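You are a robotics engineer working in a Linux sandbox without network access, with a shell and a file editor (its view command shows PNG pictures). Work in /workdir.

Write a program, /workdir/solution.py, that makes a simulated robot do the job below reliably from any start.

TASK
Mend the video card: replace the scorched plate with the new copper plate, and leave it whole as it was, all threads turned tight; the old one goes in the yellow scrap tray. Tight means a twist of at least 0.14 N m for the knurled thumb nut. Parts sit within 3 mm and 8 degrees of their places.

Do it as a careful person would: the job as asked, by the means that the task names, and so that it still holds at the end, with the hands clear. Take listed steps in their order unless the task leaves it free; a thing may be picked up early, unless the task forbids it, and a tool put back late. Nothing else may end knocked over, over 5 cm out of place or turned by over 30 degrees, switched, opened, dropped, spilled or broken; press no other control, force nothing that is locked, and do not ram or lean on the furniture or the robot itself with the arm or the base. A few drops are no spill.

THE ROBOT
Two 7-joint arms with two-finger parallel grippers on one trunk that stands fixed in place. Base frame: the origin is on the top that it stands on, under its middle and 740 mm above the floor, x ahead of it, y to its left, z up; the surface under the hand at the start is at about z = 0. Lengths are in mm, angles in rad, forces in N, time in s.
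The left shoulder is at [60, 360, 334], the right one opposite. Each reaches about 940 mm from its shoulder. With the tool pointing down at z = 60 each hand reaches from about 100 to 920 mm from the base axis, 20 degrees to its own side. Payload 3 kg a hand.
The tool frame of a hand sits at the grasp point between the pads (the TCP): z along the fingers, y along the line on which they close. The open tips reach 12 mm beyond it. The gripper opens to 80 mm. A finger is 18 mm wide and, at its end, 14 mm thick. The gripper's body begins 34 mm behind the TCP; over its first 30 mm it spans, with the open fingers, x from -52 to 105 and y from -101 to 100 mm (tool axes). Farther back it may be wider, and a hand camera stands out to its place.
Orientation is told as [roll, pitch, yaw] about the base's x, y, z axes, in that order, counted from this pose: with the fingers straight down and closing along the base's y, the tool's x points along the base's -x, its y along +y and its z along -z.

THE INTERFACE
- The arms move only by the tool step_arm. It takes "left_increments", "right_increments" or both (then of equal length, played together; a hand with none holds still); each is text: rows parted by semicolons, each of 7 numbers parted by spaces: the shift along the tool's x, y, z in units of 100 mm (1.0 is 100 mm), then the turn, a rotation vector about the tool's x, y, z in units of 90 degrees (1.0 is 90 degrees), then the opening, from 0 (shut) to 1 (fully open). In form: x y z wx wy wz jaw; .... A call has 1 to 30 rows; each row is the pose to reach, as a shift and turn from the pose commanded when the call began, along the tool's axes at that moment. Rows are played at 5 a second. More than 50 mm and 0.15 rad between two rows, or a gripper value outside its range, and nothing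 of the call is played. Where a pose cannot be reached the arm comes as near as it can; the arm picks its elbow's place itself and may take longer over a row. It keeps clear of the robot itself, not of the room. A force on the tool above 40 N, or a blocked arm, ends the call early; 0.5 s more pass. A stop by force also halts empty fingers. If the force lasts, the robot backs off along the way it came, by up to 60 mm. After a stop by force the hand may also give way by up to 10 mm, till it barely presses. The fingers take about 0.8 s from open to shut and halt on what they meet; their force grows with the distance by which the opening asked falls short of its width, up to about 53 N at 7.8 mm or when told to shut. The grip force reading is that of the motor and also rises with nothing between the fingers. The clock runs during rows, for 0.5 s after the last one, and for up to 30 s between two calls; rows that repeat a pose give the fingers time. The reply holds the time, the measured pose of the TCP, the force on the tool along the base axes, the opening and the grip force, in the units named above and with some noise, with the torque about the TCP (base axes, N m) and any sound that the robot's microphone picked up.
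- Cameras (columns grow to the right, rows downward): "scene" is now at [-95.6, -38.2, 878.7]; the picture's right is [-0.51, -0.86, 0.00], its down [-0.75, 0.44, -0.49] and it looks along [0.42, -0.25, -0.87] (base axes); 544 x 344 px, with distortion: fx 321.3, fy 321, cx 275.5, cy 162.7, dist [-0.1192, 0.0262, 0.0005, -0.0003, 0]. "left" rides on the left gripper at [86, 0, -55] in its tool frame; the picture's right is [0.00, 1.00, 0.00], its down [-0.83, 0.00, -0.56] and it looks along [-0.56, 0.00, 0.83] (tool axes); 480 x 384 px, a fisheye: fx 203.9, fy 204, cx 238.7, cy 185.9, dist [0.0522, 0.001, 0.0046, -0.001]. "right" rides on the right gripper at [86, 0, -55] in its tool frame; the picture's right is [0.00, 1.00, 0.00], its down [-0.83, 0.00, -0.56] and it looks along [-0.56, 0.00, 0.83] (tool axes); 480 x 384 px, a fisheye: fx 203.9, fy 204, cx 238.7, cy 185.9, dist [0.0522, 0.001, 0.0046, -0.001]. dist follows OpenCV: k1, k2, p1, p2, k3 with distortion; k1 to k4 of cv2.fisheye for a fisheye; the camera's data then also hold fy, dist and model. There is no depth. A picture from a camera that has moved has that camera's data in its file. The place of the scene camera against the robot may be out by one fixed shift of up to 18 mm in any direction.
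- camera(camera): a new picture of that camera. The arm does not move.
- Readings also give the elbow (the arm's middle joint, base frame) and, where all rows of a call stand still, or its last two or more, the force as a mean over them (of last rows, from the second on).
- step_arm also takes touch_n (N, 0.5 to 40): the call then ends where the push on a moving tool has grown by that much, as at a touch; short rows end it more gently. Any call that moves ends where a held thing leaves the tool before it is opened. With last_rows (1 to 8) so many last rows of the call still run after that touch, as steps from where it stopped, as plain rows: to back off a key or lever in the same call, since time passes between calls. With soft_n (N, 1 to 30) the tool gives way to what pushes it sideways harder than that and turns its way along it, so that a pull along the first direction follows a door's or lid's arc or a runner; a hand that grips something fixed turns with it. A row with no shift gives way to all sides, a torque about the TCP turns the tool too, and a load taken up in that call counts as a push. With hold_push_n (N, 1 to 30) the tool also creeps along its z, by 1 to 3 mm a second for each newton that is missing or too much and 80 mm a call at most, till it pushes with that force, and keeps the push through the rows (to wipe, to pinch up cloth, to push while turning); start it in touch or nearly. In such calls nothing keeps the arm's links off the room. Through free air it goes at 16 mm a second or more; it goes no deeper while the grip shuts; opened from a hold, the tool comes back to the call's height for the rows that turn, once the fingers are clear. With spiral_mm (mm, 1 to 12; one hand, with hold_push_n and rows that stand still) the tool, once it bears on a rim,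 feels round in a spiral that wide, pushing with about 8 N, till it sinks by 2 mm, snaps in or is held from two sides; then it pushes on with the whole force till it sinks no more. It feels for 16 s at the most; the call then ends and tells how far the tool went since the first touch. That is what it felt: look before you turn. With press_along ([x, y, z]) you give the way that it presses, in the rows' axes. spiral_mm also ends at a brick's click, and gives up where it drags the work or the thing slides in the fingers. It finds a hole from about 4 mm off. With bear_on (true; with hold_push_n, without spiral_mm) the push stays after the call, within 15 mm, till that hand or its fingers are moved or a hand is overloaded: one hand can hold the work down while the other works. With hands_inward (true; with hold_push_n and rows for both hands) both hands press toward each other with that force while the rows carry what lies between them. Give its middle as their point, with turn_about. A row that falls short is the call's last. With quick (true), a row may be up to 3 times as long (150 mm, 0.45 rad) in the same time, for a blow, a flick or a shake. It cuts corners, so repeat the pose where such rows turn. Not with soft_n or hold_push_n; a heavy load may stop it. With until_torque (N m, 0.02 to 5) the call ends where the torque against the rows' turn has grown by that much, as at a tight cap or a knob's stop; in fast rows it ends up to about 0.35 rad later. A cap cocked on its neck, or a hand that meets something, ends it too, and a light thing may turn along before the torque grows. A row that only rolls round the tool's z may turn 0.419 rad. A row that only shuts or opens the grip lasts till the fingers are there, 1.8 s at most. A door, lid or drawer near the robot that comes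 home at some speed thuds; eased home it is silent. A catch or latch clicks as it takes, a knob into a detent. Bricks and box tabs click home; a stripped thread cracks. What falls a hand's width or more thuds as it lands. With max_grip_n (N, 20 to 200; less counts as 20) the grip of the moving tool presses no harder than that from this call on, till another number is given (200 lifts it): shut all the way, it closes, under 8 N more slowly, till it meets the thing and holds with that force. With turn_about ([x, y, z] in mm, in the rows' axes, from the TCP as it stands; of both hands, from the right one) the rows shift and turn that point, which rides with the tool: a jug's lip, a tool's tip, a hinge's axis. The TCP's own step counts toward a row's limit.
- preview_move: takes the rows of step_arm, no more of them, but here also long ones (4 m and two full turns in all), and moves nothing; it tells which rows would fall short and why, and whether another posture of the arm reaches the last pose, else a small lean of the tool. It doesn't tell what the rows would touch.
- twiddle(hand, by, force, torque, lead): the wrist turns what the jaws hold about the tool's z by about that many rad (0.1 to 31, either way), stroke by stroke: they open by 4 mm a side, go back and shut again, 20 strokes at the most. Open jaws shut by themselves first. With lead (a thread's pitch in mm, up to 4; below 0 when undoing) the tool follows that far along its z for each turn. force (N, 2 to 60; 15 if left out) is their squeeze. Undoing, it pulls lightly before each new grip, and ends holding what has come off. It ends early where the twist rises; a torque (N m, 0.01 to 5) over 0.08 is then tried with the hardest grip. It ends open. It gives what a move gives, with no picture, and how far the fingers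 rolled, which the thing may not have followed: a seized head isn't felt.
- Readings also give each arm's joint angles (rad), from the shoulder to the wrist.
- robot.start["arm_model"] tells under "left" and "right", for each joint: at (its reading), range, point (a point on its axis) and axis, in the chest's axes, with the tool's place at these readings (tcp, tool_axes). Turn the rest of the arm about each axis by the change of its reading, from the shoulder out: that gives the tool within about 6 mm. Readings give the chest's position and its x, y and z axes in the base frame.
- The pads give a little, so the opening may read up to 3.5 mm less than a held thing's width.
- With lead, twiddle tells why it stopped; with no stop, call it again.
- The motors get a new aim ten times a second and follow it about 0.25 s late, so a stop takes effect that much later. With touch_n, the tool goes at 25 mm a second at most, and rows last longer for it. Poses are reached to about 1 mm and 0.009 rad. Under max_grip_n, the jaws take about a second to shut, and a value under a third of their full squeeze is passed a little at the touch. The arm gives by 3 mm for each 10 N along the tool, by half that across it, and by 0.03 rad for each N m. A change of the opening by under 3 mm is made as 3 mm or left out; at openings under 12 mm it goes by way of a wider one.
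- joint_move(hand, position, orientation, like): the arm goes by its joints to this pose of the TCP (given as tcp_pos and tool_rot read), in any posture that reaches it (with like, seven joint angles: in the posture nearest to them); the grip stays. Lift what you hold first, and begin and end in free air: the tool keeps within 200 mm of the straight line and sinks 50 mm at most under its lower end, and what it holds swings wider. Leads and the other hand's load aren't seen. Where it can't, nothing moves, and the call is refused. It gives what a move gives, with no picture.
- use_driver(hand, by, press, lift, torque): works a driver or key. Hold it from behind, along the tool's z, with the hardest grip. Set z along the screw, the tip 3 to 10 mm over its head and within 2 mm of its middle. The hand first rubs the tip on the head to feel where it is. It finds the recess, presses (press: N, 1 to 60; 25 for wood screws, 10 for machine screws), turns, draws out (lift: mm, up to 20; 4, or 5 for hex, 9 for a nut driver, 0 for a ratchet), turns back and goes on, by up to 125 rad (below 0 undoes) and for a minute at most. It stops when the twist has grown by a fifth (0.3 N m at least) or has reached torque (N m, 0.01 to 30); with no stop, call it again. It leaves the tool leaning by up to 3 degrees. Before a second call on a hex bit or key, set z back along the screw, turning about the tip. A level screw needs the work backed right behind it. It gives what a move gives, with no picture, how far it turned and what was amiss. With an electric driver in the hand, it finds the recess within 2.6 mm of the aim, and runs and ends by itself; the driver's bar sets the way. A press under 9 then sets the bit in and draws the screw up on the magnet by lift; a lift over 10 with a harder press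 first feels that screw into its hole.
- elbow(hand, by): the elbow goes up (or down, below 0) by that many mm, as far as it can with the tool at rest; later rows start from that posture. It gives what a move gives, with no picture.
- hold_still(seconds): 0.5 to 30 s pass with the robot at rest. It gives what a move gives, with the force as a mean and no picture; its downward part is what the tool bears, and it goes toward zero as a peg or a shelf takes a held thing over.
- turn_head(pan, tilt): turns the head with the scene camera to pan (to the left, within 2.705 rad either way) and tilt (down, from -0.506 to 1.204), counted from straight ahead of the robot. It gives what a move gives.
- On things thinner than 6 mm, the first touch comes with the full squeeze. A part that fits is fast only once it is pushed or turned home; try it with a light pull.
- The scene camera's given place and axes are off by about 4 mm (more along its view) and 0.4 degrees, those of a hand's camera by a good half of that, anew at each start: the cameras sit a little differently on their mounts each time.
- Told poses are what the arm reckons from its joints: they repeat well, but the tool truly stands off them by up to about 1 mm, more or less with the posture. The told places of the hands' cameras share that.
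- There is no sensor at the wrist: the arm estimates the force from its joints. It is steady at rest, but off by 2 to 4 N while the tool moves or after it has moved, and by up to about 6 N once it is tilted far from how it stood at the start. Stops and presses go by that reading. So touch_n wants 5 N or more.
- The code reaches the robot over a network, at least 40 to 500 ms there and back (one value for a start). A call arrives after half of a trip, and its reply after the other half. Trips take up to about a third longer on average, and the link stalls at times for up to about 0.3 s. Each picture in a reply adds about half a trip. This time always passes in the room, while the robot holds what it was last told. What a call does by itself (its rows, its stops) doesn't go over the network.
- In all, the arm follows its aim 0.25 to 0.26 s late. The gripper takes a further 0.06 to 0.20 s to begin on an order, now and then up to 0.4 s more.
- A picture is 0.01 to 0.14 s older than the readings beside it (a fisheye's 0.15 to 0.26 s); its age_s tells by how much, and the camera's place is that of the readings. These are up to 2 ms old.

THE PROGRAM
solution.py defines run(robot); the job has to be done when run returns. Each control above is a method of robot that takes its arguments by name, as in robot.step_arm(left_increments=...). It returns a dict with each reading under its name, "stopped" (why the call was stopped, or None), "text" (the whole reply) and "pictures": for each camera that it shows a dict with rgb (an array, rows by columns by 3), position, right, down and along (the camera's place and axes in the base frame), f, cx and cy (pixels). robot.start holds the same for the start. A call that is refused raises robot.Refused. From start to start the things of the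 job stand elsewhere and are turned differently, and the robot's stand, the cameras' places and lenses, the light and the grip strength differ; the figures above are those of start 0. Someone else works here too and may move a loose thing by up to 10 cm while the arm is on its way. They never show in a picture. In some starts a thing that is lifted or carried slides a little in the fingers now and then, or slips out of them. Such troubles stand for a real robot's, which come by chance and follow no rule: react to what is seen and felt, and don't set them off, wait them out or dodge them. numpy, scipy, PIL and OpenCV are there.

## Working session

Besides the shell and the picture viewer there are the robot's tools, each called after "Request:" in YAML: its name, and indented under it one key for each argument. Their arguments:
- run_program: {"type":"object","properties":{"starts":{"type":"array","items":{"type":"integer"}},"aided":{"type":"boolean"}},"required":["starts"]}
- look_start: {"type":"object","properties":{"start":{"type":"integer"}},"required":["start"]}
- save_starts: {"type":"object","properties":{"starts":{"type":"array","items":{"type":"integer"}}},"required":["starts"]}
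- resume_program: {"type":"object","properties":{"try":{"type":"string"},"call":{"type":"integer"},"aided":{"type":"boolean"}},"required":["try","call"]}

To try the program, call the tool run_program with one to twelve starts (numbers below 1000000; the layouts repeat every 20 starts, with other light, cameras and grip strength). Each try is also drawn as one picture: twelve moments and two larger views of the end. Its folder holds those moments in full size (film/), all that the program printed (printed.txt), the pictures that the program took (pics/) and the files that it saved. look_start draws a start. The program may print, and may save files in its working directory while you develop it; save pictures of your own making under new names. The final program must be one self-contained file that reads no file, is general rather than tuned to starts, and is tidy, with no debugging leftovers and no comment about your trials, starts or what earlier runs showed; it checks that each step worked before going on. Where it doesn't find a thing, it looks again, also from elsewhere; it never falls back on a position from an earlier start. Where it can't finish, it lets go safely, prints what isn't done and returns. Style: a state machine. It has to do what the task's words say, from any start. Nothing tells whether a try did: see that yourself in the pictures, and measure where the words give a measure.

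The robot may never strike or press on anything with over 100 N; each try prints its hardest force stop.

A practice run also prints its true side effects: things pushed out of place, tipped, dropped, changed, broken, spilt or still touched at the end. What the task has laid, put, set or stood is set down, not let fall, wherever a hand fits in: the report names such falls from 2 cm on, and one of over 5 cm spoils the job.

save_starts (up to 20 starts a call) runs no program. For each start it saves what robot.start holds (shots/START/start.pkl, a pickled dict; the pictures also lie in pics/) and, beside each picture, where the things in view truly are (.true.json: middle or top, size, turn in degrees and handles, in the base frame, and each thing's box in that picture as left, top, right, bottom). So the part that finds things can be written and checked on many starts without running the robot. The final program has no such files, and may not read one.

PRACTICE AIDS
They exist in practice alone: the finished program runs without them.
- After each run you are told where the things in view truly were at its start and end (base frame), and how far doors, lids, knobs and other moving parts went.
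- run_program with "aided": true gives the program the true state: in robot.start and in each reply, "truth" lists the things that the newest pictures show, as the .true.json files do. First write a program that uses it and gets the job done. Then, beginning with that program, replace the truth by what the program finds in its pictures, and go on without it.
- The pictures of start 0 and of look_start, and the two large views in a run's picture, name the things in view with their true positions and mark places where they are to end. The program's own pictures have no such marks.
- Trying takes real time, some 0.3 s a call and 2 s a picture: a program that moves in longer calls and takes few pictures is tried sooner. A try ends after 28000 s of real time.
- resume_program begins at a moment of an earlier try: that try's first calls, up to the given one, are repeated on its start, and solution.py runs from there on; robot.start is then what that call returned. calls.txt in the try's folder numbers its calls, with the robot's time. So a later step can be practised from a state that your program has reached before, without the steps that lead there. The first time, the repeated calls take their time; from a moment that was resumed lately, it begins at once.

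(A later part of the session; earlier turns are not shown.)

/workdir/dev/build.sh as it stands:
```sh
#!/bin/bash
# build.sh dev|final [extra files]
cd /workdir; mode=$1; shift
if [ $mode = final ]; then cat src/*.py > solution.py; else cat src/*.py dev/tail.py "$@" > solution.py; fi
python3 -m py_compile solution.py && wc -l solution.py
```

Request:
run_program:
  starts: [200,201,202,203,204,205,206,207,231,234,235,236]
  aided: true

```text
start 200: the program ran to its end; ended at 1409 s after 559 calls; force stops 1, the hardest at 40 N; side effects: none; picture: runs/053_start200/film.png
truly, at the start (base frame, mm): copper plate middle [193.0, -496.0, 16.0], turned -67.0 degrees; wide heat sink middle [245.0, -280.0, 30.0], turned -90.0 degrees; card fan middle [245.0, -247.0, 42.0], turned -90.0 degrees; card fan middle [245.0, -313.0, 42.0], turned -90.0 degrees; fan shroud middle [245.0, -280.0, 37.0], turned -90.0 degrees; knurled thumb nut middle [245.0, -194.0, 64.0], turned -90.0 degrees; knurled thumb nut middle [245.0, -366.0, 64.0], turned -90.0 degrees; yellow scrap tray top [366.0, -568.0, 4.0], turned 90.0 degrees; yellow scrap tray middle [366.0, -568.0, 12.0], turned -90.0 degrees; video card leaflet middle [575.0, -270.0, 133.0], turned -100.0 degrees; plate holder middle [209.0, -532.0, 7.0], turned -67.0 degrees
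truly, at the end (base frame, mm): wide heat sink middle [245.0, -280.0, 30.0], turned -90.0 degrees; card fan middle [246.0, -247.0, 42.0], turned -90.0 degrees; card fan middle [245.0, -313.0, 42.0], turned -90.0 degrees; fan shroud middle [244.0, -280.0, 37.0], turned -90.0 degrees; knurled thumb nut middle [245.0, -194.0, 64.0], turned -36.0 degrees; knurled thumb nut middle [245.0, -366.0, 64.0], turned 74.0 degrees; scorched plate middle [364.0, -569.0, 7.0], turned -90.0 degrees; yellow scrap tray top [366.0, -568.0, 4.0], turned 90.0 degrees
Trouble at "fit the copper plate": the copper plate does not go into its place.
Trouble at "fit the copper plate": the copper plate slid in the fingers.
The second nut is tight with 0.35 N m.
The first nut is tight with 0.40 N m.
The card is mended.
end t1409 calls 559

start 201: the program ran to its end; ended at 1269 s after 517 calls; force stops 1, the hardest at 40 N; side effects: none; picture: runs/053_start201/film.png
truly, at the start (base frame, mm): copper plate middle [211.0, -490.0, 16.0], turned -105.0 degrees; wide heat sink middle [245.0, -280.0, 30.0], turned -90.0 degrees; card fan middle [245.0, -247.0, 42.0], turned -90.0 degrees; card fan middle [245.0, -313.0, 42.0], turned -90.0 degrees; fan shroud middle [245.0, -280.0, 37.0], turned -90.0 degrees; knurled thumb nut middle [245.0, -194.0, 64.0], turned -90.0 degrees; knurled thumb nut middle [245.0, -366.0, 64.0], turned -90.0 degrees; yellow scrap tray top [366.0, -568.0, 4.0], turned 90.0 degrees; video card leaflet middle [540.0, -227.0, 133.0], turned -98.0 degrees; yellow scrap tray middle [366.0, -568.0, 12.0], turned -90.0 degrees; plate holder middle [201.0, -527.0, 7.0], turned -105.0 degrees; white keycap middle [339.0, 192.0, 6.0],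 turned -83.0 degrees
truly, at the end (base frame, mm): copper plate middle [245.0, -280.0, 17.0], turned -90.0 degrees; wide heat sink middle [245.0, -279.0, 30.0], turned -90.0 degrees; card fan middle [245.0, -246.0, 42.0], turned -90.0 degrees; card fan middle [245.0, -312.0, 42.0], turned -90.0 degrees; fan shroud middle [245.0, -280.0, 37.0], turned -90.0 degrees; knurled thumb nut middle [245.0, -194.0, 64.0], turned -107.0 degrees; knurled thumb nut middle [245.0, -366.0, 64.0], turned 100.0 degrees; scorched plate middle [361.0, -567.0, 7.0], turned -90.0 degrees; yellow scrap tray top [366.0, -568.0, 4.0], turned 90.0 degrees
The second nut is tight with 0.25 N m.
The first nut is tight with 0.31 N m.
The card is mended.
end t1269 calls 517

start 202: the program ran to its end; ended at 1164 s after 515 calls; force stops 0; side effects: none; picture: runs/053_start202/film.png
truly, at the start (base frame, mm): copper plate middle [218.0, -487.0, 16.0], turned -87.0 degrees; wide heat sink middle [245.0, -280.0, 30.0], turned -90.0 degrees; card fan middle [245.0, -247.0, 42.0], turned -90.0 degrees; card fan middle [245.0, -313.0, 42.0], turned -90.0 degrees; fan shroud middle [245.0, -280.0, 37.0], turned -90.0 degrees; knurled thumb nut middle [245.0, -194.0, 64.0], turned -90.0 degrees; knurled thumb nut middle [245.0, -366.0, 64.0], turned -90.0 degrees; yellow scrap tray top [366.0, -568.0, 4.0], turned 90.0 degrees; video card leaflet middle [576.0, -216.0, 133.0], turned -107.0 degrees; yellow scrap tray middle [366.0, -568.0, 12.0], turned -90.0 degrees; plate holder middle [219.0, -526.0, 7.0], turned -87.0 degrees
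truly, at the end (base frame, mm): wide heat sink middle [245.0, -280.0, 30.0], turned -90.0 degrees; card fan middle [245.0, -247.0, 42.0], turned -90.0 degrees; card fan middle [245.0, -313.0, 42.0], turned -90.0 degrees; fan shroud middle [245.0, -280.0, 37.0], turned -90.0 degrees; knurled thumb nut middle [245.0, -194.0, 64.0], turned -85.0 degrees; knurled thumb nut middle [245.0, -366.0, 64.0], turned 83.0 degrees; scorched plate middle [364.0, -568.0, 7.0], turned -90.0 degrees; yellow scrap tray top [366.0, -568.0, 4.0], turned 90.0 degrees
The second nut is tight with 0.32 N m.
The first nut is tight with 0.35 N m.
The card is mended.
end t1164 calls 515

start 203: the program ran to its end; ended at 1296 s after 586 calls; force stops 1, the hardest at 40 N; side effects: none; picture: runs/053_start203/film.png
truly, at the start (base frame, mm): copper plate middle [219.0, -485.0, 16.0], turned -101.0 degrees; wide heat sink middle [245.0, -280.0, 30.0], turned -90.0 degrees; card fan middle [245.0, -247.0, 42.0], turned -90.0 degrees; card fan middle [245.0, -313.0, 42.0], turned -90.0 degrees; fan shroud middle [245.0, -280.0, 37.0], turned -90.0 degrees; knurled thumb nut middle [245.0, -194.0, 64.0], turned -90.0 degrees; knurled thumb nut middle [245.0, -366.0, 64.0], turned -90.0 degrees; yellow scrap tray top [366.0, -568.0, 4.0], turned 90.0 degrees; yellow scrap tray middle [366.0, -568.0, 12.0], turned -90.0 degrees; video card leaflet middle [553.0, -391.0, 133.0], turned -95.0 degrees; plate holder middle [211.0, -523.0, 7.0], turned -101.0 degrees
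truly, at the end (base frame, mm): copper plate middle [245.0, -280.0, 17.0], turned -90.0 degrees; wide heat sink middle [245.0, -279.0, 30.0], turned -90.0 degrees; card fan middle [245.0, -247.0, 42.0], turned -90.0 degrees; card fan middle [245.0, -313.0, 42.0], turned -90.0 degrees; fan shroud middle [244.0, -280.0, 37.0], turned -90.0 degrees; knurled thumb nut middle [245.0, -194.0, 64.0], turned -166.0 degrees; knurled thumb nut middle [245.0, -366.0, 64.0], turned 131.0 degrees; scorched plate middle [366.0, -565.0, 7.0], turned -90.0 degrees; yellow scrap tray top [366.0, -568.0, 4.0], turned 90.0 degrees
The second nut is tight with 0.32 N m.
Trouble at "put the thumb nuts back": the first nut slid in the fingers.
Trouble at "put the thumb nuts back": the first nut slid in the fingers.
The first nut is tight with 0.21 N m.
The card is mended.
end t1296 calls 586

start 204: the program ran to its end; ended at 985 s after 461 calls; force stops 0; side effects: none; picture: runs/053_start204/film.png
truly, at the start (base frame, mm): copper plate middle [104.0, 174.0, 16.0], turned -163.0 degrees; wide heat sink middle [258.0, 194.0, 30.0], turned -135.0 degrees; card fan middle [281.0, 218.0, 42.0], turned -135.0 degrees; card fan middle [235.0, 171.0, 42.0], turned -135.0 degrees; fan shroud middle [258.0, 194.0, 37.0], turned -135.0 degrees; knurled thumb nut middle [319.0, 255.0, 64.0], turned -135.0 degrees; knurled thumb nut middle [197.0, 134.0, 64.0], turned -135.0 degrees; yellow scrap tray top [140.0, -95.0, 4.0], turned 45.0 degrees; video card leaflet middle [454.0, 43.0, 133.0], turned -154.0 degrees; green keycap middle [584.0, 533.0, 6.0], turned -49.0 degrees; purple keycap middle [621.0, 574.0, 6.0], turned -135.0 degrees; red keycap middle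 [618.0, 498.0, 6.0], turned -139.0 degrees; orange keycap middle [657.0, 534.0, 6.0], turned -49.0 degrees; black keycap middle [659.0, 606.0, 6.0], turned -140.0 degrees; white keycap middle [659.0, 462.0, 6.0], turned -128.0 degrees; screen care kit leaflet middle [750.0, -312.0, 133.0], turned 45.0 degrees
truly, at the end (base frame, mm): wide heat sink middle [259.0, 195.0, 30.0], turned -135.0 degrees; card fan middle [282.0, 218.0, 42.0], turned -135.0 degrees; card fan middle [235.0, 172.0, 42.0], turned -135.0 degrees; fan shroud middle [257.0, 195.0, 37.0], turned -135.0 degrees; knurled thumb nut middle [319.0, 255.0, 64.0], turned 105.0 degrees; knurled thumb nut middle [197.0, 134.0, 64.0], turned -179.0 degrees; scorched plate middle [139.0, -93.0, 7.0], turned -45.0 degrees; yellow scrap tray top [140.0, -95.0, 4.0], turned 45.0 degrees
The second nut is tight with 0.29 N m.
The first nut is tight with 0.20 N m.
The card is mended.
end t984 calls 461

start 205: the program ran to its end; ended at 859 s after 431 calls; force stops 0; side effects: none; picture: runs/053_start205/film.png
truly, at the start (base frame, mm): copper plate middle [92.0, -108.0, 16.0], turned -87.0 degrees; wide heat sink middle [195.0, 70.0, 30.0], turned -90.0 degrees; card fan middle [195.0, 103.0, 42.0], turned -90.0 degrees; card fan middle [195.0, 37.0, 42.0], turned -90.0 degrees; fan shroud middle [195.0, 70.0, 37.0], turned -90.0 degrees; knurled thumb nut middle [195.0, 156.0, 64.0], turned -90.0 degrees; knurled thumb nut middle [195.0, -16.0, 64.0], turned -90.0 degrees; yellow scrap tray top [316.0, -218.0, 4.0], turned 90.0 degrees; video card leaflet middle [548.0, 99.0, 133.0], turned -81.0 degrees; yellow scrap tray middle [316.0, -218.0, 12.0], turned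 -90.0 degrees
truly, at the end (base frame, mm): wide heat sink middle [195.0, 70.0, 30.0], turned -90.0 degrees; card fan middle [195.0, 103.0, 42.0], turned -90.0 degrees; card fan middle [194.0, 37.0, 42.0], turned -90.0 degrees; fan shroud middle [195.0, 70.0, 37.0], turned -90.0 degrees; knurled thumb nut middle [195.0, 156.0, 64.0], turned 44.0 degrees; knurled thumb nut middle [195.0, -16.0, 64.0], turned 157.0 degrees; scorched plate middle [316.0, -217.0, 7.0], turned -90.0 degrees; yellow scrap tray top [316.0, -218.0, 4.0], turned 90.0 degrees; shortcut keypad middle [195.0, 770.0, 15.0], turned -90.0 degrees
The second nut is tight with 0.21 N m.
The first nut is tight with 0.40 N m.
The card is mended.
end t859 calls 431

start 206: the program ran to its end; ended at 1317 s after 554 calls; force stops 0; side effects: none; picture: runs/053_start206/film.png
truly, at the start (base frame, mm): copper plate middle [77.0, 213.0, 16.0], turned -127.0 degrees; wide heat sink middle [258.0, 194.0, 30.0], turned -135.0 degrees; card fan middle [281.0, 218.0, 42.0], turned -135.0 degrees; card fan middle [235.0, 171.0, 42.0], turned -135.0 degrees; fan shroud middle [258.0, 194.0, 37.0], turned -135.0 degrees; knurled thumb nut middle [319.0, 255.0, 64.0], turned -135.0 degrees; knurled thumb nut middle [197.0, 134.0, 64.0], turned -135.0 degrees; yellow scrap tray top [140.0, -95.0, 4.0], turned 45.0 degrees; video card leaflet middle [465.0, 48.0, 133.0], turned -136.0 degrees; green keycap middle [584.0, 533.0, 6.0], turned -49.0 degrees; red keycap middle [618.0, 498.0, 6.0], turned -139.0 degrees; purple keycap middle [621.0, 574.0, 6.0], turned -135.0 degrees; orange keycap middle [657.0, 534.0, 6.0], turned -49.0 degrees; white keycap middle [659.0,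 462.0, 6.0], turned -128.0 degrees; black keycap middle [659.0, 606.0, 6.0], turned -140.0 degrees; yellow keycap middle [694.0, 494.0, 6.0], turned -129.0 degrees
truly, at the end (base frame, mm): wide heat sink middle [258.0, 194.0, 30.0], turned -136.0 degrees; card fan middle [281.0, 217.0, 42.0], turned -136.0 degrees; card fan middle [234.0, 171.0, 42.0], turned -135.0 degrees; fan shroud middle [258.0, 194.0, 37.0], turned -135.0 degrees; knurled thumb nut middle [319.0, 255.0, 64.0], turned -128.0 degrees; knurled thumb nut middle [197.0, 134.0, 64.0], turned -62.0 degrees; scorched plate middle [139.0, -93.0, 7.0], turned 135.0 degrees; yellow scrap tray top [140.0, -95.0, 4.0], turned 45.0 degrees
The second nut is tight with 0.41 N m.
Trouble at "put the thumb nuts back": the first nut is not where it was.
Trouble at "put the thumb nuts back": the arm found no way.
The first nut is tight with 0.22 N m.
The card is mended.
end t1316 calls 554

start 207: the program ran to its end; ended at 828 s after 425 calls; force stops 0; side effects: none; picture: runs/053_start207/film.png
truly, at the start (base frame, mm): copper plate middle [172.0, -136.0, 16.0], turned -95.0 degrees; wide heat sink middle [195.0, 70.0, 30.0], turned -90.0 degrees; card fan middle [195.0, 103.0, 42.0], turned -90.0 degrees; card fan middle [195.0, 37.0, 42.0], turned -90.0 degrees; fan shroud middle [195.0, 70.0, 37.0], turned -90.0 degrees; knurled thumb nut middle [195.0, 156.0, 64.0], turned -90.0 degrees; knurled thumb nut middle [195.0, -16.0, 64.0], turned -90.0 degrees; yellow scrap tray top [316.0, -218.0, 4.0], turned 90.0 degrees; video card leaflet middle [541.0, 123.0, 133.0], turned -77.0 degrees; screen care kit leaflet middle [901.0, 60.0, 133.0], turned 90.0 degrees
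truly, at the end (base frame, mm): wide heat sink middle [195.0, 70.0, 30.0], turned -90.0 degrees; card fan middle [195.0, 102.0, 42.0], turned -90.0 degrees; card fan middle [194.0, 37.0, 42.0], turned -90.0 degrees; fan shroud middle [195.0, 70.0, 37.0], turned -90.0 degrees; knurled thumb nut middle [195.0, 156.0, 64.0], turned -42.0 degrees; knurled thumb nut middle [195.0, -16.0, 64.0], turned 167.0 degrees; scorched plate middle [317.0, -218.0, 7.0], turned -89.0 degrees; yellow scrap tray top [316.0, -218.0, 4.0], turned 90.0 degrees; shortcut keypad middle [195.0, 770.0, 15.0], turned -90.0 degrees
The second nut is tight with 0.36 N m.
The first nut is tight with 0.31 N m.
The card is mended.
end t828 calls 425

start 231: the program ran to its end; ended at 1503 s after 631 calls; force stops 0; side effects: none; picture: runs/053_start231/film.png
truly, at the start (base frame, mm): copper plate middle [142.0, -541.0, 16.0], turned -72.0 degrees; wide heat sink middle [245.0, -380.0, 30.0], turned -90.0 degrees; card fan middle [245.0, -347.0, 42.0], turned -90.0 degrees; card fan middle [245.0, -413.0, 42.0], turned -90.0 degrees; fan shroud middle [245.0, -380.0, 37.0], turned -90.0 degrees; knurled thumb nut middle [245.0, -294.0, 64.0], turned -90.0 degrees; knurled thumb nut middle [245.0, -466.0, 64.0], turned -90.0 degrees; yellow scrap tray top [366.0, -668.0, 4.0], turned 90.0 degrees; video card leaflet middle [530.0, -334.0, 133.0], turned -79.0 degrees; yellow scrap tray middle [366.0, -668.0, 12.0], turned -90.0 degrees; plate holder middle [154.0, -578.0, 7.0], turned -72.0 degrees
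truly, at the end (base frame, mm): wide heat sink middle [245.0, -380.0, 30.0], turned -90.0 degrees; card fan middle [245.0, -347.0, 42.0], turned -90.0 degrees; card fan middle [244.0, -413.0, 42.0], turned -90.0 degrees; fan shroud middle [245.0, -379.0, 37.0], turned -90.0 degrees; knurled thumb nut middle [245.0, -294.0, 64.0], turned -105.0 degrees; knurled thumb nut middle [245.0, -466.0, 64.0], turned 92.0 degrees; scorched plate middle [365.0, -669.0, 7.0], turned -45.0 degrees; yellow scrap tray top [366.0, -668.0, 4.0], turned 90.0 degrees
Trouble at "put the heat sink and the shroud back": the shroud is not where it was.
The second nut is tight with 0.33 N m.
The first nut is tight with 0.27 N m.
The card is mended.
end t1503 calls 631

start 234: the program ran to its end; ended at 1380 s after 605 calls; force stops 0; side effects: none; picture: runs/053_start234/film.png
truly, at the start (base frame, mm): copper plate middle [145.0, -593.0, 16.0], turned -66.0 degrees; wide heat sink middle [245.0, -380.0, 30.0], turned -90.0 degrees; card fan middle [245.0, -347.0, 42.0], turned -90.0 degrees; card fan middle [245.0, -413.0, 42.0], turned -90.0 degrees; fan shroud middle [245.0, -380.0, 37.0], turned -90.0 degrees; knurled thumb nut middle [245.0, -294.0, 64.0], turned -90.0 degrees; knurled thumb nut middle [245.0, -466.0, 64.0], turned -90.0 degrees; yellow scrap tray top [366.0, -668.0, 4.0], turned 90.0 degrees; video card leaflet middle [528.0, -292.0, 133.0], turned -73.0 degrees; plate holder middle [161.0, -629.0, 7.0], turned -66.0 degrees; white keycap middle [339.0, 92.0, 6.0], turned -83.0 degrees; yellow scrap tray middle [366.0, -668.0, 12.0], turned -90.0 degrees; yellow keycap middle [341.0, 141.0, 6.0], turned -84.0 degrees; red keycap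 middle [285.0, 89.0, 6.0], turned -94.0 degrees; keypad leaflet middle [559.0, 320.0, 133.0], turned -90.0 degrees
truly, at the end (base frame, mm): wide heat sink middle [245.0, -380.0, 30.0], turned -90.0 degrees; card fan middle [245.0, -347.0, 42.0], turned -91.0 degrees; card fan middle [245.0, -413.0, 42.0], turned -90.0 degrees; fan shroud middle [245.0, -380.0, 37.0], turned -90.0 degrees; knurled thumb nut middle [245.0, -294.0, 64.0], turned -134.0 degrees; knurled thumb nut middle [245.0, -466.0, 64.0], turned 82.0 degrees; scorched plate middle [363.0, -669.0, 7.0], turned -90.0 degrees; yellow scrap tray top [366.0, -668.0, 4.0], turned 90.0 degrees
Trouble at "fit the copper plate": the copper plate slid in the fingers.
The second nut is tight with 0.56 N m.
The first nut is tight with 0.36 N m.
The card is mended.
end t1380 calls 605

start 235: the program ran to its end; ended at 1886 s after 938 calls; force stops 1, the hardest at 40 N; side effects: none; picture: runs/053_start235/film.png
truly, at the start (base frame, mm): copper plate middle [219.0, -79.0, 16.0], turned 60.0 degrees; wide heat sink middle [25.0, -124.0, 30.0], turned 45.0 degrees; card fan middle [1.0, -147.0, 42.0], turned 45.0 degrees; card fan middle [48.0, -100.0, 42.0], turned 45.0 degrees; fan shroud middle [25.0, -124.0, 37.0], turned 45.0 degrees; knurled thumb nut middle [-36.0, -185.0, 64.0], turned 45.0 degrees; knurled thumb nut middle [86.0, -63.0, 64.0], turned 45.0 degrees; yellow scrap tray top [143.0, 165.0, 4.0], turned -135.0 degrees; plate holder middle [239.0, -45.0, 7.0], turned 60.0 degrees
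truly, at the end (base frame, mm): copper plate middle [25.0, -124.0, 17.0], turned 45.0 degrees; wide heat sink middle [25.0, -124.0, 30.0], turned 45.0 degrees; card fan middle [1.0, -147.0, 42.0], turned 45.0 degrees; card fan middle [48.0, -101.0, 42.0], turned 45.0 degrees; fan shroud middle [25.0, -124.0, 37.0], turned 44.0 degrees; knurled thumb nut middle [-36.0, -185.0, 64.0], turned -33.0 degrees; knurled thumb nut middle [86.0, -63.0, 64.0], turned -89.0 degrees; scorched plate middle [143.0, 165.0, 7.0], turned 45.0 degrees; yellow scrap tray top [143.0, 166.0, 4.0], turned -135.0 degrees
The second nut is tight with 0.50 N m.
The first nut is tight with 0.25 N m.
The card is mended.
end t1886 calls 938

start 236: the program ran to its end; ended at 1446 s after 747 calls; force stops 0; side effects: none; picture: runs/053_start236/film.png
truly, at the start (base frame, mm): copper plate middle [278.0, 55.0, 16.0], turned 20.0 degrees; wide heat sink middle [95.0, -124.0, 30.0], turned 45.0 degrees; card fan middle [72.0, -147.0, 42.0], turned 45.0 degrees; card fan middle [119.0, -100.0, 42.0], turned 45.0 degrees; fan shroud middle [95.0, -124.0, 37.0], turned 45.0 degrees; knurled thumb nut middle [35.0, -185.0, 64.0], turned 45.0 degrees; knurled thumb nut middle [156.0, -63.0, 64.0], turned 45.0 degrees; yellow scrap tray top [214.0, 166.0, 4.0], turned -135.0 degrees; plate holder middle [314.0, 68.0, 7.0], turned 20.0 degrees
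truly, at the end (base frame, mm): wide heat sink middle [96.0, -124.0, 30.0], turned 45.0 degrees; card fan middle [73.0, -148.0, 42.0], turned 45.0 degrees; card fan middle [119.0, -101.0, 42.0], turned 45.0 degrees; fan shroud middle [96.0, -124.0, 37.0], turned 45.0 degrees; knurled thumb nut middle [35.0, -185.0, 64.0], turned 9.0 degrees; knurled thumb nut middle [156.0, -63.0, 64.0], turned -106.0 degrees; scorched plate middle [215.0, 165.0, 7.0], turned 45.0 degrees; yellow scrap tray top [214.0, 166.0, 4.0], turned -135.0 degrees
Trouble at "undo the thumb nuts": the arm found no way.
The second nut is tight with 0.38 N m.
The first nut is tight with 0.42 N m.
The card is mended.
end t1446 calls 747
```

```bash
cd /workdir && python3 dev/insstat.py 53 && python3 dev/nuterr.py 53 2>/dev/null | head -2; python3 dev/inserr.py 53 | cut -c1-130; for s in 200 201 203 235; do echo "--- $s"; awk '/^== /{st=$0} /stopped/ && !/changed by as much/ && !/it sank/ {print st; print p2; print p1; print} {p2=p1;p1=$0}' runs/053_start$s/trace.txt | cut -c1-330; done
```

```text
053_start204 heat along 1 settles 4 first touch after 4 spiral OK seen dy 0.6 dyaw 0.01 [ 1.88  0.41 -1.25  2.68 -2.46 -0.38  0.81]
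053_start204 shroud along -0 settles 3 first touch after 5 spiral OK seen dy 0.6 dyaw -0.06 [ 1.56  0.24 -1.02  2.66 -2.62 -0.41  0.85]
053_start236 heat along 14 settles 1 first touch after 26 spiral OK seen dy -1.0 dyaw 0.16 [ 0.42  0.76  1.13  2.24 -1.05  1.02 -0.09]
053_start236 shroud along -0 settles 4 first touch after 41 spiral OK seen dy -0.7 dyaw 0.27 [ 0.3   0.62  1.12  2.38 -0.96  0.7  -0.2 ]
('heat', np.True_) 5 top touch, spiral, ok [0 0 5]
('shroud', np.True_) 4 top touch, spiral, ok [0 0 4]
('heat', np.False_) 7 top touch, spiral, ok [1 2 7]
('shroud', np.False_) 8 top touch, spiral, ok [1 2 8]
22 spiral 11.0 ok 22.0 rms 0.8177018794379564
seen [-0.35] 0.7759424110236244
053_start200  heat   along  37 true err at ready [ 0.4 -0.7] seen [ 0.4  1.9 -0.6] drift [-0.1  0.4] dyaw 0.00 settles 1 
053_start200  shroud along  51 true err at ready [ 0.1 -0.3] seen [-0.   1.5 -0.4] drift [-0.5 -0.1] dyaw 0.00 settles 1 
053_start201  heat   along   2 true err at ready [-0.3  0. ] seen [ 0.5 -1.3  0. ] drift [-0.5 -0.1] dyaw 0.00 settles 4 
053_start201  shroud along  15 true err at ready [-0.   0.1] seen [-0.2 -1.5 -0.1] drift [-0.1 -0.4] dyaw 0.00 settles 5 
053_start202  heat   along  38 true err at ready [-0.3  0.2] seen [ 0.5  0.5 -0.1] drift [-0.1 -0.5] dyaw 0.00 settles 0 
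053_start202  shroud along  15 true err at ready [0.1 0.2] seen [ 0.   0.3 -0.2] drift [-0.2 -0.4] dyaw 0.00 settles 0 
053_start203  heat   along  37 true err at ready [-0.3 -0.3] seen [0.2 0.1 0.1] drift [0.3 0.1] dyaw 0.00 settles 2 
053_start203  shroud along  50 true err at ready [ 0.8 -0.1] seen [-0.3  0.4  0.5] drift [-0.1  0.1] dyaw 0.00 settles 2 
053_start204  heat   along   1 true err at ready [-1.6 -0.1] seen [-0.2  0.6  0. ] drift [ 0.2 -0.4] dyaw 0.00 settles 4 TOP
053_start204  shroud along  -0 true err at ready [-1.5 -0.3] seen [ 0.   0.6 -0.1] drift [ 0.6 -0. ] dyaw 0.00 settles 3 TOP
053_start205  heat   along   1 true err at ready [-0.2 -0.1] seen [-0.2  0.3 -0. ] drift [0.4 0.5] dyaw 0.00 settles 2 
053_start205  shroud along  -0 true err at ready [-0.4 -0.6] seen [ 0.3 -0.1  0.1] drift [0.1 0.2] dyaw 0.00 settles 5 
053_start206  heat   along  14 true err at ready [0.  0.4] seen [-0.3  0.4 -0.1] drift [-0.1 -0.2] dyaw 0.00 settles 2 
053_start206  shroud along  -0 true err at ready [-0.3  0.4] seen [-0.2  0.4 -0.1] drift [ 0.  -0.1] dyaw 0.00 settles 1 
053_start207  heat   along   2 true err at ready [0.  0.2] seen [-0.4 -0.   0. ] drift [0.1 0.2] dyaw 0.00 settles 5 
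053_start207  shroud along   0 true err at ready [-0.4 -0.2] seen [ 0.5  0.1 -0. ] drift [0.3 0.3] dyaw -0.06 settles 2 
053_start231  heat   along  44 true err at ready [-0.   0.2] seen [-0.2 -0.6 -0.6] drift [0.1 0.5] dyaw 0.00 settles 5 
053_start231  shroud along  50 true err at ready [-0.8  0.1] seen [ 1.1 -0.8 -0.5] drift [0.1 0.5] dyaw 0.00 settles 6 
053_start234  heat   along  43 true err at ready [-0.6  0.3] seen [-0.2 -0.5 -0.4] drift [ 0.  -0.2] dyaw 0.00 settles 3 
053_start234  shroud along  50 true err at ready [-0.9 -0.9] seen [ 0.8 -0.2 -0.3] drift [-0.   0.1] dyaw 0.17 settles 1 
053_start235  heat   along  14 true err at ready [-0.1 -0.2] seen [-0.3 -0.1  0. ] drift [ 0.3 -0.1] dyaw 0.00 settles 1 
053_start235  shroud along  15 true err at ready [-0.6 -0.5] seen [-1.2 -0.3 -0.1] drift [0.1 0.1] dyaw 0.11 settles 1 
053_start236  heat   along  14 true err at ready [0.3 0.2] seen [-0.  -1.   0.2] drift [-0.3 -0.3] dyaw 0.11 settles 1 
053_start236  shroud along  -0 true err at ready [0.3 0.3] seen [ 0.4 -0.7  0.3] drift [0.2 0.1] dyaw 0.00 settles 4 
24 std err [0.54330322 0.34556886] corr -0.15648869817101843 -0.36558446526214156 [-0.16381248 -0.0731978 ] std seen [0.45248312 0
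--- 200
== UNDO_NUT first nut right t74
   #63 t112 r rows14 {'max_grip_n': 200} [246.1, -365.4, 69.9] [0.003, -0.201, -2.494] F [-4.5, 0.2, -2.7] Mz 0.0 w 19.8 [-0.7   0.38  1.03  2.84  2.21 -0.49  0.6 ]  
   #64 t116 r rows14  [246.4, -366.5, 70.1] [0.0, -0.199, 2.215] F [-2.4, -2.0, 0.5] Mz -0.11 w 31.7 [-1.08  0.36  1.01  2.77  2.69 -0.35  1.29]  
   #65 t118 r rows1 {'max_grip_n': 20} [245.8, -366.8, 70.7] [0.0, -0.2, 2.218] F [-1.5, -0.8, 5.4] Mz -0.03 w 19.6 [-1.08  0.36  1.02  2.77  2.69 -0.35  1.28]  stops so far: 1, the hardest at 40 N | stopped in row 1 (right hand): the force on the tool passed its limit at 40 N (the readings are from after the stop); the commande
--- 201
== TIGHTEN_NUT first nut right t964
   #452 t1100 r rows14 {'max_grip_n': 32} [244.5, -365.9, 71.8] [0.0, -0.201, 2.351] F [4.5, -1.8, -2.2] Mz 0.11 w 18.6 [-1.02  0.34  0.97  2.76  2.72 -0.36  1.14]  
   #453 t1104 r rows14  [242.7, -365.1, 71.2] [0.0, -0.202, -2.358] F [2.2, 0.0, -1.5] Mz 0.08 w 32.5 [-0.64  0.34  1.    2.86  2.23 -0.46  0.48]  
   #454 t1105 r rows14 {'max_grip_n': 32} [244.6, -366.5, 72.2] [0.0, -0.202, -2.36] F [2.9, 0.8, 0.1] Mz 0.09 w 18.6 [-0.65  0.34  1.    2.85  2.23 -0.47  0.47]  stops so far: 1, the hardest at 40 N | stopped in row 1 (right hand): the force on the tool passed its limit at 40 N (the readings are from after the stop); the comman
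--- 203
== UNDO_NUT first nut right t62
   #64 t103 r rows14 {'max_grip_n': 200} [245.2, -366.1, 70.1] [0.003, -0.204, -2.482] F [-1.4, -1.1, -2.0] Mz 0.03 w 19.7 [-0.67  0.36  1.    2.84  2.23 -0.48  0.56]  
   #65 t108 r rows14  [245.7, -366.0, 70.5] [0.002, -0.199, 2.22] F [0.8, 0.1, -1.8] Mz 0.05 w 31.7 [-1.07  0.35  1.01  2.77  2.69 -0.35  1.29]  
   #66 t109 r rows1 {'max_grip_n': 20} [245.2, -366.5, 70.9] [0.0, -0.199, 2.23] F [-0.4, -0.5, -0.9] Mz 0.0 w 19.4 [-1.08  0.35  1.02  2.77  2.69 -0.35  1.28]  stops so far: 1, the hardest at 40 N | stopped in row 1 (right hand): the force on the tool passed its limit at 40 N (the readings are from after the stop); the commande
--- 235
== TIGHTEN_NUT second nut right t1106
   #599 t1184 r rows4 {'max_grip_n': 32} [-35.9, -185.0, 72.5] [0.002, 0.0, -1.44] F [1.8, 3.7, 1.8] Mz 0.07 w 19.8 [-1.89 -0.18 -2.06  2.88  2.4  -0.24  1.35]  
   #600 t1186 r rows4  [-37.1, -186.2, 73.0] [-0.002, 0.0, -0.644] F [-0.7, 0.8, -0.9] Mz 0.02 w 31.8 [-2.09 -0.23 -1.81  2.93  2.17 -0.27  0.83]  
   #601 t1187 r rows4 {'max_grip_n': 32} [-35.7, -184.8, 72.8] [-0.002, 0.0, -0.653] F [-0.6, 0.3, 0.6] Mz -0.07 w 19.8 [-2.09 -0.23 -1.81  2.93  2.17 -0.27  0.83]  stops so far: 1, the hardest at 40 N | stopped in row 1 (right hand): the force on the tool passed its limit at 40 N (the readings are from after the stop); the comm
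```

```bash
cd /workdir && grep -B22 "copper plate does not go" runs/053_start200/trace.txt | cut -c1-200; echo; grep -B9 "copper plate slid" runs/053_start200/trace.txt | cut -c1-170;  echo ------; grep -B11 "first nut slid" runs/053_start203/trace.txt | cut -c1-170
```

```text
  fit NEW_PLATE 1 [ 195.27 -496.61   19.      0.     -0.     22.69] q0.97 moved [ 0.88 -1.28  0.   -0.   -0.    0.42]
   #238 t615 r rows1  [206.3, -491.8, 45.3] [-0.002, 0.621, 0.396] F [-2.4, -1.6, 0.2] Mz 0.13 w 51.1 [ 0.22  0.1  -0.69  3.   -0.74  0.62 -0.15]  stops so far: 1, the hardest at 40 N
   #239 t617 r rows6 {'touch_n': 7} [206.3, -492.1, 31.6] [-0.002, 0.62, 0.396] F [-2.4, -1.6, 0.7] Mz 0.17 w 51.1 [ 0.21  0.19 -0.67  2.99 -0.72  0.54 -0.15]  stops so far: 1, the hardest at 40 N
   #240 t619 r rows3 {'max_grip_n': 20} [206.3, -492.1, 31.5] [-0.002, 0.62, 0.396] F [-2.6, -1.7, 0.9] Mz 0.17 w 39.1 [ 0.21  0.19 -0.67  2.99 -0.72  0.53 -0.15]  stops so far: 1, the hardest at 40 N
   #241 t620 r rows3 {'max_grip_n': 200} [206.4, -492.1, 31.5] [-0.002, 0.62, 0.396] F [-2.6, -1.6, 0.9] Mz 0.18 w 38.9 [ 0.21  0.19 -0.67  2.99 -0.72  0.53 -0.15]  stops so far: 1, the hardest at 40 
   #242 t623 r rows7 {'touch_n': 14, 'max_grip_n': 200} [206.7, -492.5, 56.4] [-0.002, 0.62, 0.396] F [-2.6, 0.0, -1.0] Mz 0.06 w 38.9 [ 0.21  0.03 -0.7   3.01 -0.77  0.68 -0.15]  stops so far: 1, the
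   #243 picture 25 copper [194.0, -498.0, 41.0] y-68.0 t0
  fit NEW_PLATE 1 [ 195.61 -497.51   45.02   -0.08   -0.06   22.02] q1.00 moved [-0.15 -0.31  1.12  0.01 -0.05 -0.73]
  slide 1.14 [  2.51   0.    17.15   0.   144.48   0.  ]
  plans 3 0.1s [ 0.21  0.03 -0.7   3.01 -0.77  0.68 -0.15] slack 9.0
   #245 t628 r rows18  [259.2, -280.4, 76.4] [-0.003, 0.623, -0.009] F [-1.9, -2.2, -0.3] Mz 0.07 w 38.9 [ 0.64  0.01 -0.35  2.89  0.23  0.86  0.09]  stops so far: 1, the hardest at 40 N
   #246 picture 26 copper [245.0, -280.0, 61.0] y-91.0 t0
  fit NEW_PLATE 1 [ 247.18 -280.43   64.97   -0.14    0.17   -0.94] q0.96 moved [ 0.02 -0.09  1.03  0.   -0.   -0.52]
  slide 1.04 [  2.51   0.    17.15   0.   144.48   0.  ]
   #247 t631 r rows7 {'touch_n': 7, 'max_grip_n': 200} [259.3, -280.3, 39.3] [0.004, 0.618, 0.003] F [-1.6, -1.4, 0.1] Mz 0.02 w 38.9 [ 0.64  0.18 -0.31  2.86  0.35  0.74 -0.03]  stops so far: 1, the 
   #248 t633 r rows3  [259.4, -280.2, 39.4] [-0.006, 0.623, 0.0] F [-3.0, -0.6, -1.2] Mz 0.06 w 38.9 [ 0.64  0.18 -0.31  2.85  0.35  0.75 -0.02]  stops so far: 1, the hardest at 40 N
   #249 t635 r rows7 {'touch_n': 5.0} [259.2, -280.1, 34.6] [-0.006, 0.623, 0.0] F [-2.9, -1.6, -0.4] Mz 0.08 w 38.9 [ 0.63  0.2  -0.3   2.85  0.36  0.74 -0.03]  stops so far: 1, the hardest at 40 N |
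   #250 t653 r rows3 {'hold_push_n': 5.0, 'spiral_mm': 3.0} [258.9, -280.9, 36.0] [0.007, 0.622, -0.01] F [4.5, -0.5, -0.4] Mz 0.12 w 38.9 [ 0.61  0.19 -0.28  2.85  0.37  0.73 -0.03]  the right tool w
   #251 t655 r rows6 {'touch_n': 14, 'max_grip_n': 200} [256.5, -280.9, 56.6] [0.005, 0.628, -0.014] F [-3.6, -1.3, -0.8] Mz -0.11 w 38.9 [ 0.61  0.1  -0.31  2.88  0.3   0.8   0.03]  stops so far: 1, 
   #252 picture 27 copper [243.0, -280.0, 40.0] y-91.0 t7
  fit NEW_PLATE 1 [ 244.51 -280.93   45.23   -0.2     0.74   -0.83] q0.91 moved [ 0.09 -0.19  1.04 -0.45  0.28  0.66]
  slide 1.14 [  2.49  -0.09  17.14  -0.66 144.48  -0.21]
PRINT Trouble at "fit the copper plate": the copper plate does not go into its place.

   #274 picture 30 copper [380.0, -100.0, 41.0] y-150.0 t0
  fit NEW_PLATE 1 [ 382.17 -101.04   44.89    0.16    0.04  -60.35] q1.00 moved [ 1.25 -0.93  1.19  0.12  0.01 -0.1 ]
  slide 1.53 [  -3.98    0.      8.96 -114.72  114.72  -23.2 ]
  plans 3 0.1s [-1.35 -0.77  2.08  2.32  0.85  1.09 -0.47] slack 9.0
   #276 t704 r rows19  [247.0, -280.6, 61.8] [0.002, 0.396, 1.564] F [-1.5, -1.6, -0.9] Mz 0.02 w 38.9 [-0.31 -1.41  1.95  3.03  1.53  1.31 -1.68]  stops so far: 1, the h
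   #277 picture 31 copper [247.0, -283.0, 49.0] y-90.0 t0
  fit NEW_PLATE 1 [ 248.36 -282.91   52.99    0.15    0.37   -0.44] q1.00 moved [ 1.39 -2.51  1.   -0.03  0.27 -0.01]
   #278 t706 r rows4  [246.7, -280.7, 52.7] [0.002, 0.398, 1.564] F [-2.2, -1.4, 0.3] Mz 0.07 w 38.9 [-0.32 -1.42  1.99  3.02  1.57  1.31 -1.68]  stops so far: 1, the har
  slide 2.71 [  -1.28    0.      9.02 -114.74  114.74  -23.17]
PRINT Trouble at "fit the copper plate": the copper plate slid in the fingers.
------
   #426 t898 r rows3 {'max_grip_n': 200} [305.7, -461.0, 16.8] [0.0, -0.124, -2.102] F [-1.5, 0.4, -0.5] Mz 0.13 w 20.0 [-0.16  0.43  0.08  2.61  2.37 -0.21 -0.36]  stops
   #427 t900 r rows9 {'touch_n': 14, 'max_grip_n': 200} [305.6, -460.8, 55.4] [0.0, -0.124, -2.102] F [-1.8, 1.3, -1.0] Mz -0.1 w 20.0 [-0.4   0.33  0.29  2.62  2.46 -0.3
   #428 picture 44 nut [245.0, -194.0, 63.0] y-167.0 t0; nut [305.0, -461.0, 50.0] y-75.0 t0
  fit NUT 1 [ 305.36 -460.65   63.22    0.03   -0.01   -0.44] q0.85 moved [-0.32  0.    0.62  0.03 -0.01  0.  ]
  slide 0.65 [  -0.73   -0.     -7.16 -152.59  -88.1     9.47]
  plans 13 0.3s [-0.4   0.33  0.29  2.62  2.46 -0.33 -0.51] slack 5.4
   #430 t904 r rows11  [245.2, -365.3, 93.5] [0.002, -0.127, -2.616] F [-0.5, 0.9, -2.4] Mz 0.07 w 20.0 [-0.3   0.12  0.44  2.78  2.87 -0.38 -0.13]  stops so far: 1, the 
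   #431 picture 45 nut [245.0, -194.0, 63.0] y-167.0 t0; nut [245.0, -366.0, 89.0] y-105.0 t0
  fit NUT 1 [ 245.34 -364.36  105.48    0.23    0.17  -29.87] q0.43 moved [-0.42  0.7   4.78  0.38  0.24  0.  ]
   #432 t906 r rows6  [245.3, -365.2, 113.1] [-0.002, -0.122, -2.614] F [-0.7, 1.4, -3.8] Mz -0.08 w 20.0 [-0.98  0.07  1.11  2.79  2.88 -0.44 -0.15]  stops so far: 1, th
  slide inf [   1.8    -0.04   12.67 -152.59  -88.1     9.47]
PRINT Trouble at "put the thumb nuts back": the first nut slid in the fingers.
--
   #448 t940 r rows3 {'max_grip_n': 200} [320.4, -459.8, 17.3] [0.003, -0.117, -2.087] F [-1.6, 1.7, -0.8] Mz 0.21 w 18.6 [-0.27  0.45  0.22  2.6   2.21 -0.25 -0.21]  sto
   #449 t943 r rows9 {'touch_n': 14, 'max_grip_n': 200} [320.6, -459.3, 55.2] [0.002, -0.117, -2.087] F [-0.7, 2.3, -1.5] Mz -0.01 w 18.5 [-0.53  0.35  0.44  2.6   2.35 -
   #450 picture 48 nut [245.0, -194.0, 63.0] y-167.0 t0; nut [320.0, -460.0, 50.0] y-97.0 t0
  fit NUT 1 [ 320.38 -458.86   63.22    0.01   -0.1   -29.56] q0.84 moved [-0.39 -0.1   1.32  0.03  0.02 -0.  ]
  slide 1.33 [  -0.41    0.     -6.7  -123.82 -123.82    7.25]
  plans 12 0.3s [-0.53  0.35  0.44  2.6   2.35 -0.37 -0.4 ] slack 6.6
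   #452 t946 r rows11  [245.0, -365.7, 93.6] [0.0, -0.118, -2.616] F [-1.5, 0.5, -0.7] Mz 0.03 w 18.5 [-0.47  0.12  0.62  2.79  2.83 -0.38 -0.08]  stops so far: 1, the ha
   #453 picture 49 nut [245.0, -194.0, 63.0] y-167.0 t0; nut [245.0, -366.0, 89.0] y-127.0 t0
  fit NUT 1 [ 245.14 -365.52  105.77   -0.03    0.01  -59.89] q0.56 moved [-0.09 -0.17  5.47  0.03 -0.   -0.  ]
   #454 t948 r rows6  [245.1, -365.3, 114.0] [0.0, -0.118, -2.616] F [-1.6, 0.9, -1.6] Mz -0.07 w 18.5 [-1.05  0.07  1.18  2.79  2.88 -0.44 -0.15]  stops so far: 1, the h
  slide inf [   1.94    0.     13.16 -123.82 -123.82    7.25]
PRINT Trouble at "put the thumb nuts back": the first nut slid in the fingers.
```

```bash
cd /workdir && dev/build.sh final && md5sum solution.py && rm -rf tmp/src_final2 && cp -r src tmp/src_final2 && (python3 -m pyflakes solution.py 2>&1 | head); grep -nE "truth|open\(|pickle|trace|import os|start [0-9]|trial" solution.py; awk 'length>120' solution.py; grep -n "print(" solution.py
```

```text
2399 solution.py
c1b26af6e83401d786ef82ef0c1befbf  solution.py
python3.13: No module named pyflakes
1916:                print(f'Trouble at "{state.value}": {trouble}.')
1927:        print('Not done: ' + '; '.join(left) + '.' if left else 'The card is mended.')
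2319:                    print(f'The {nut.name} is tight with {twist:.2f} N m.')
```

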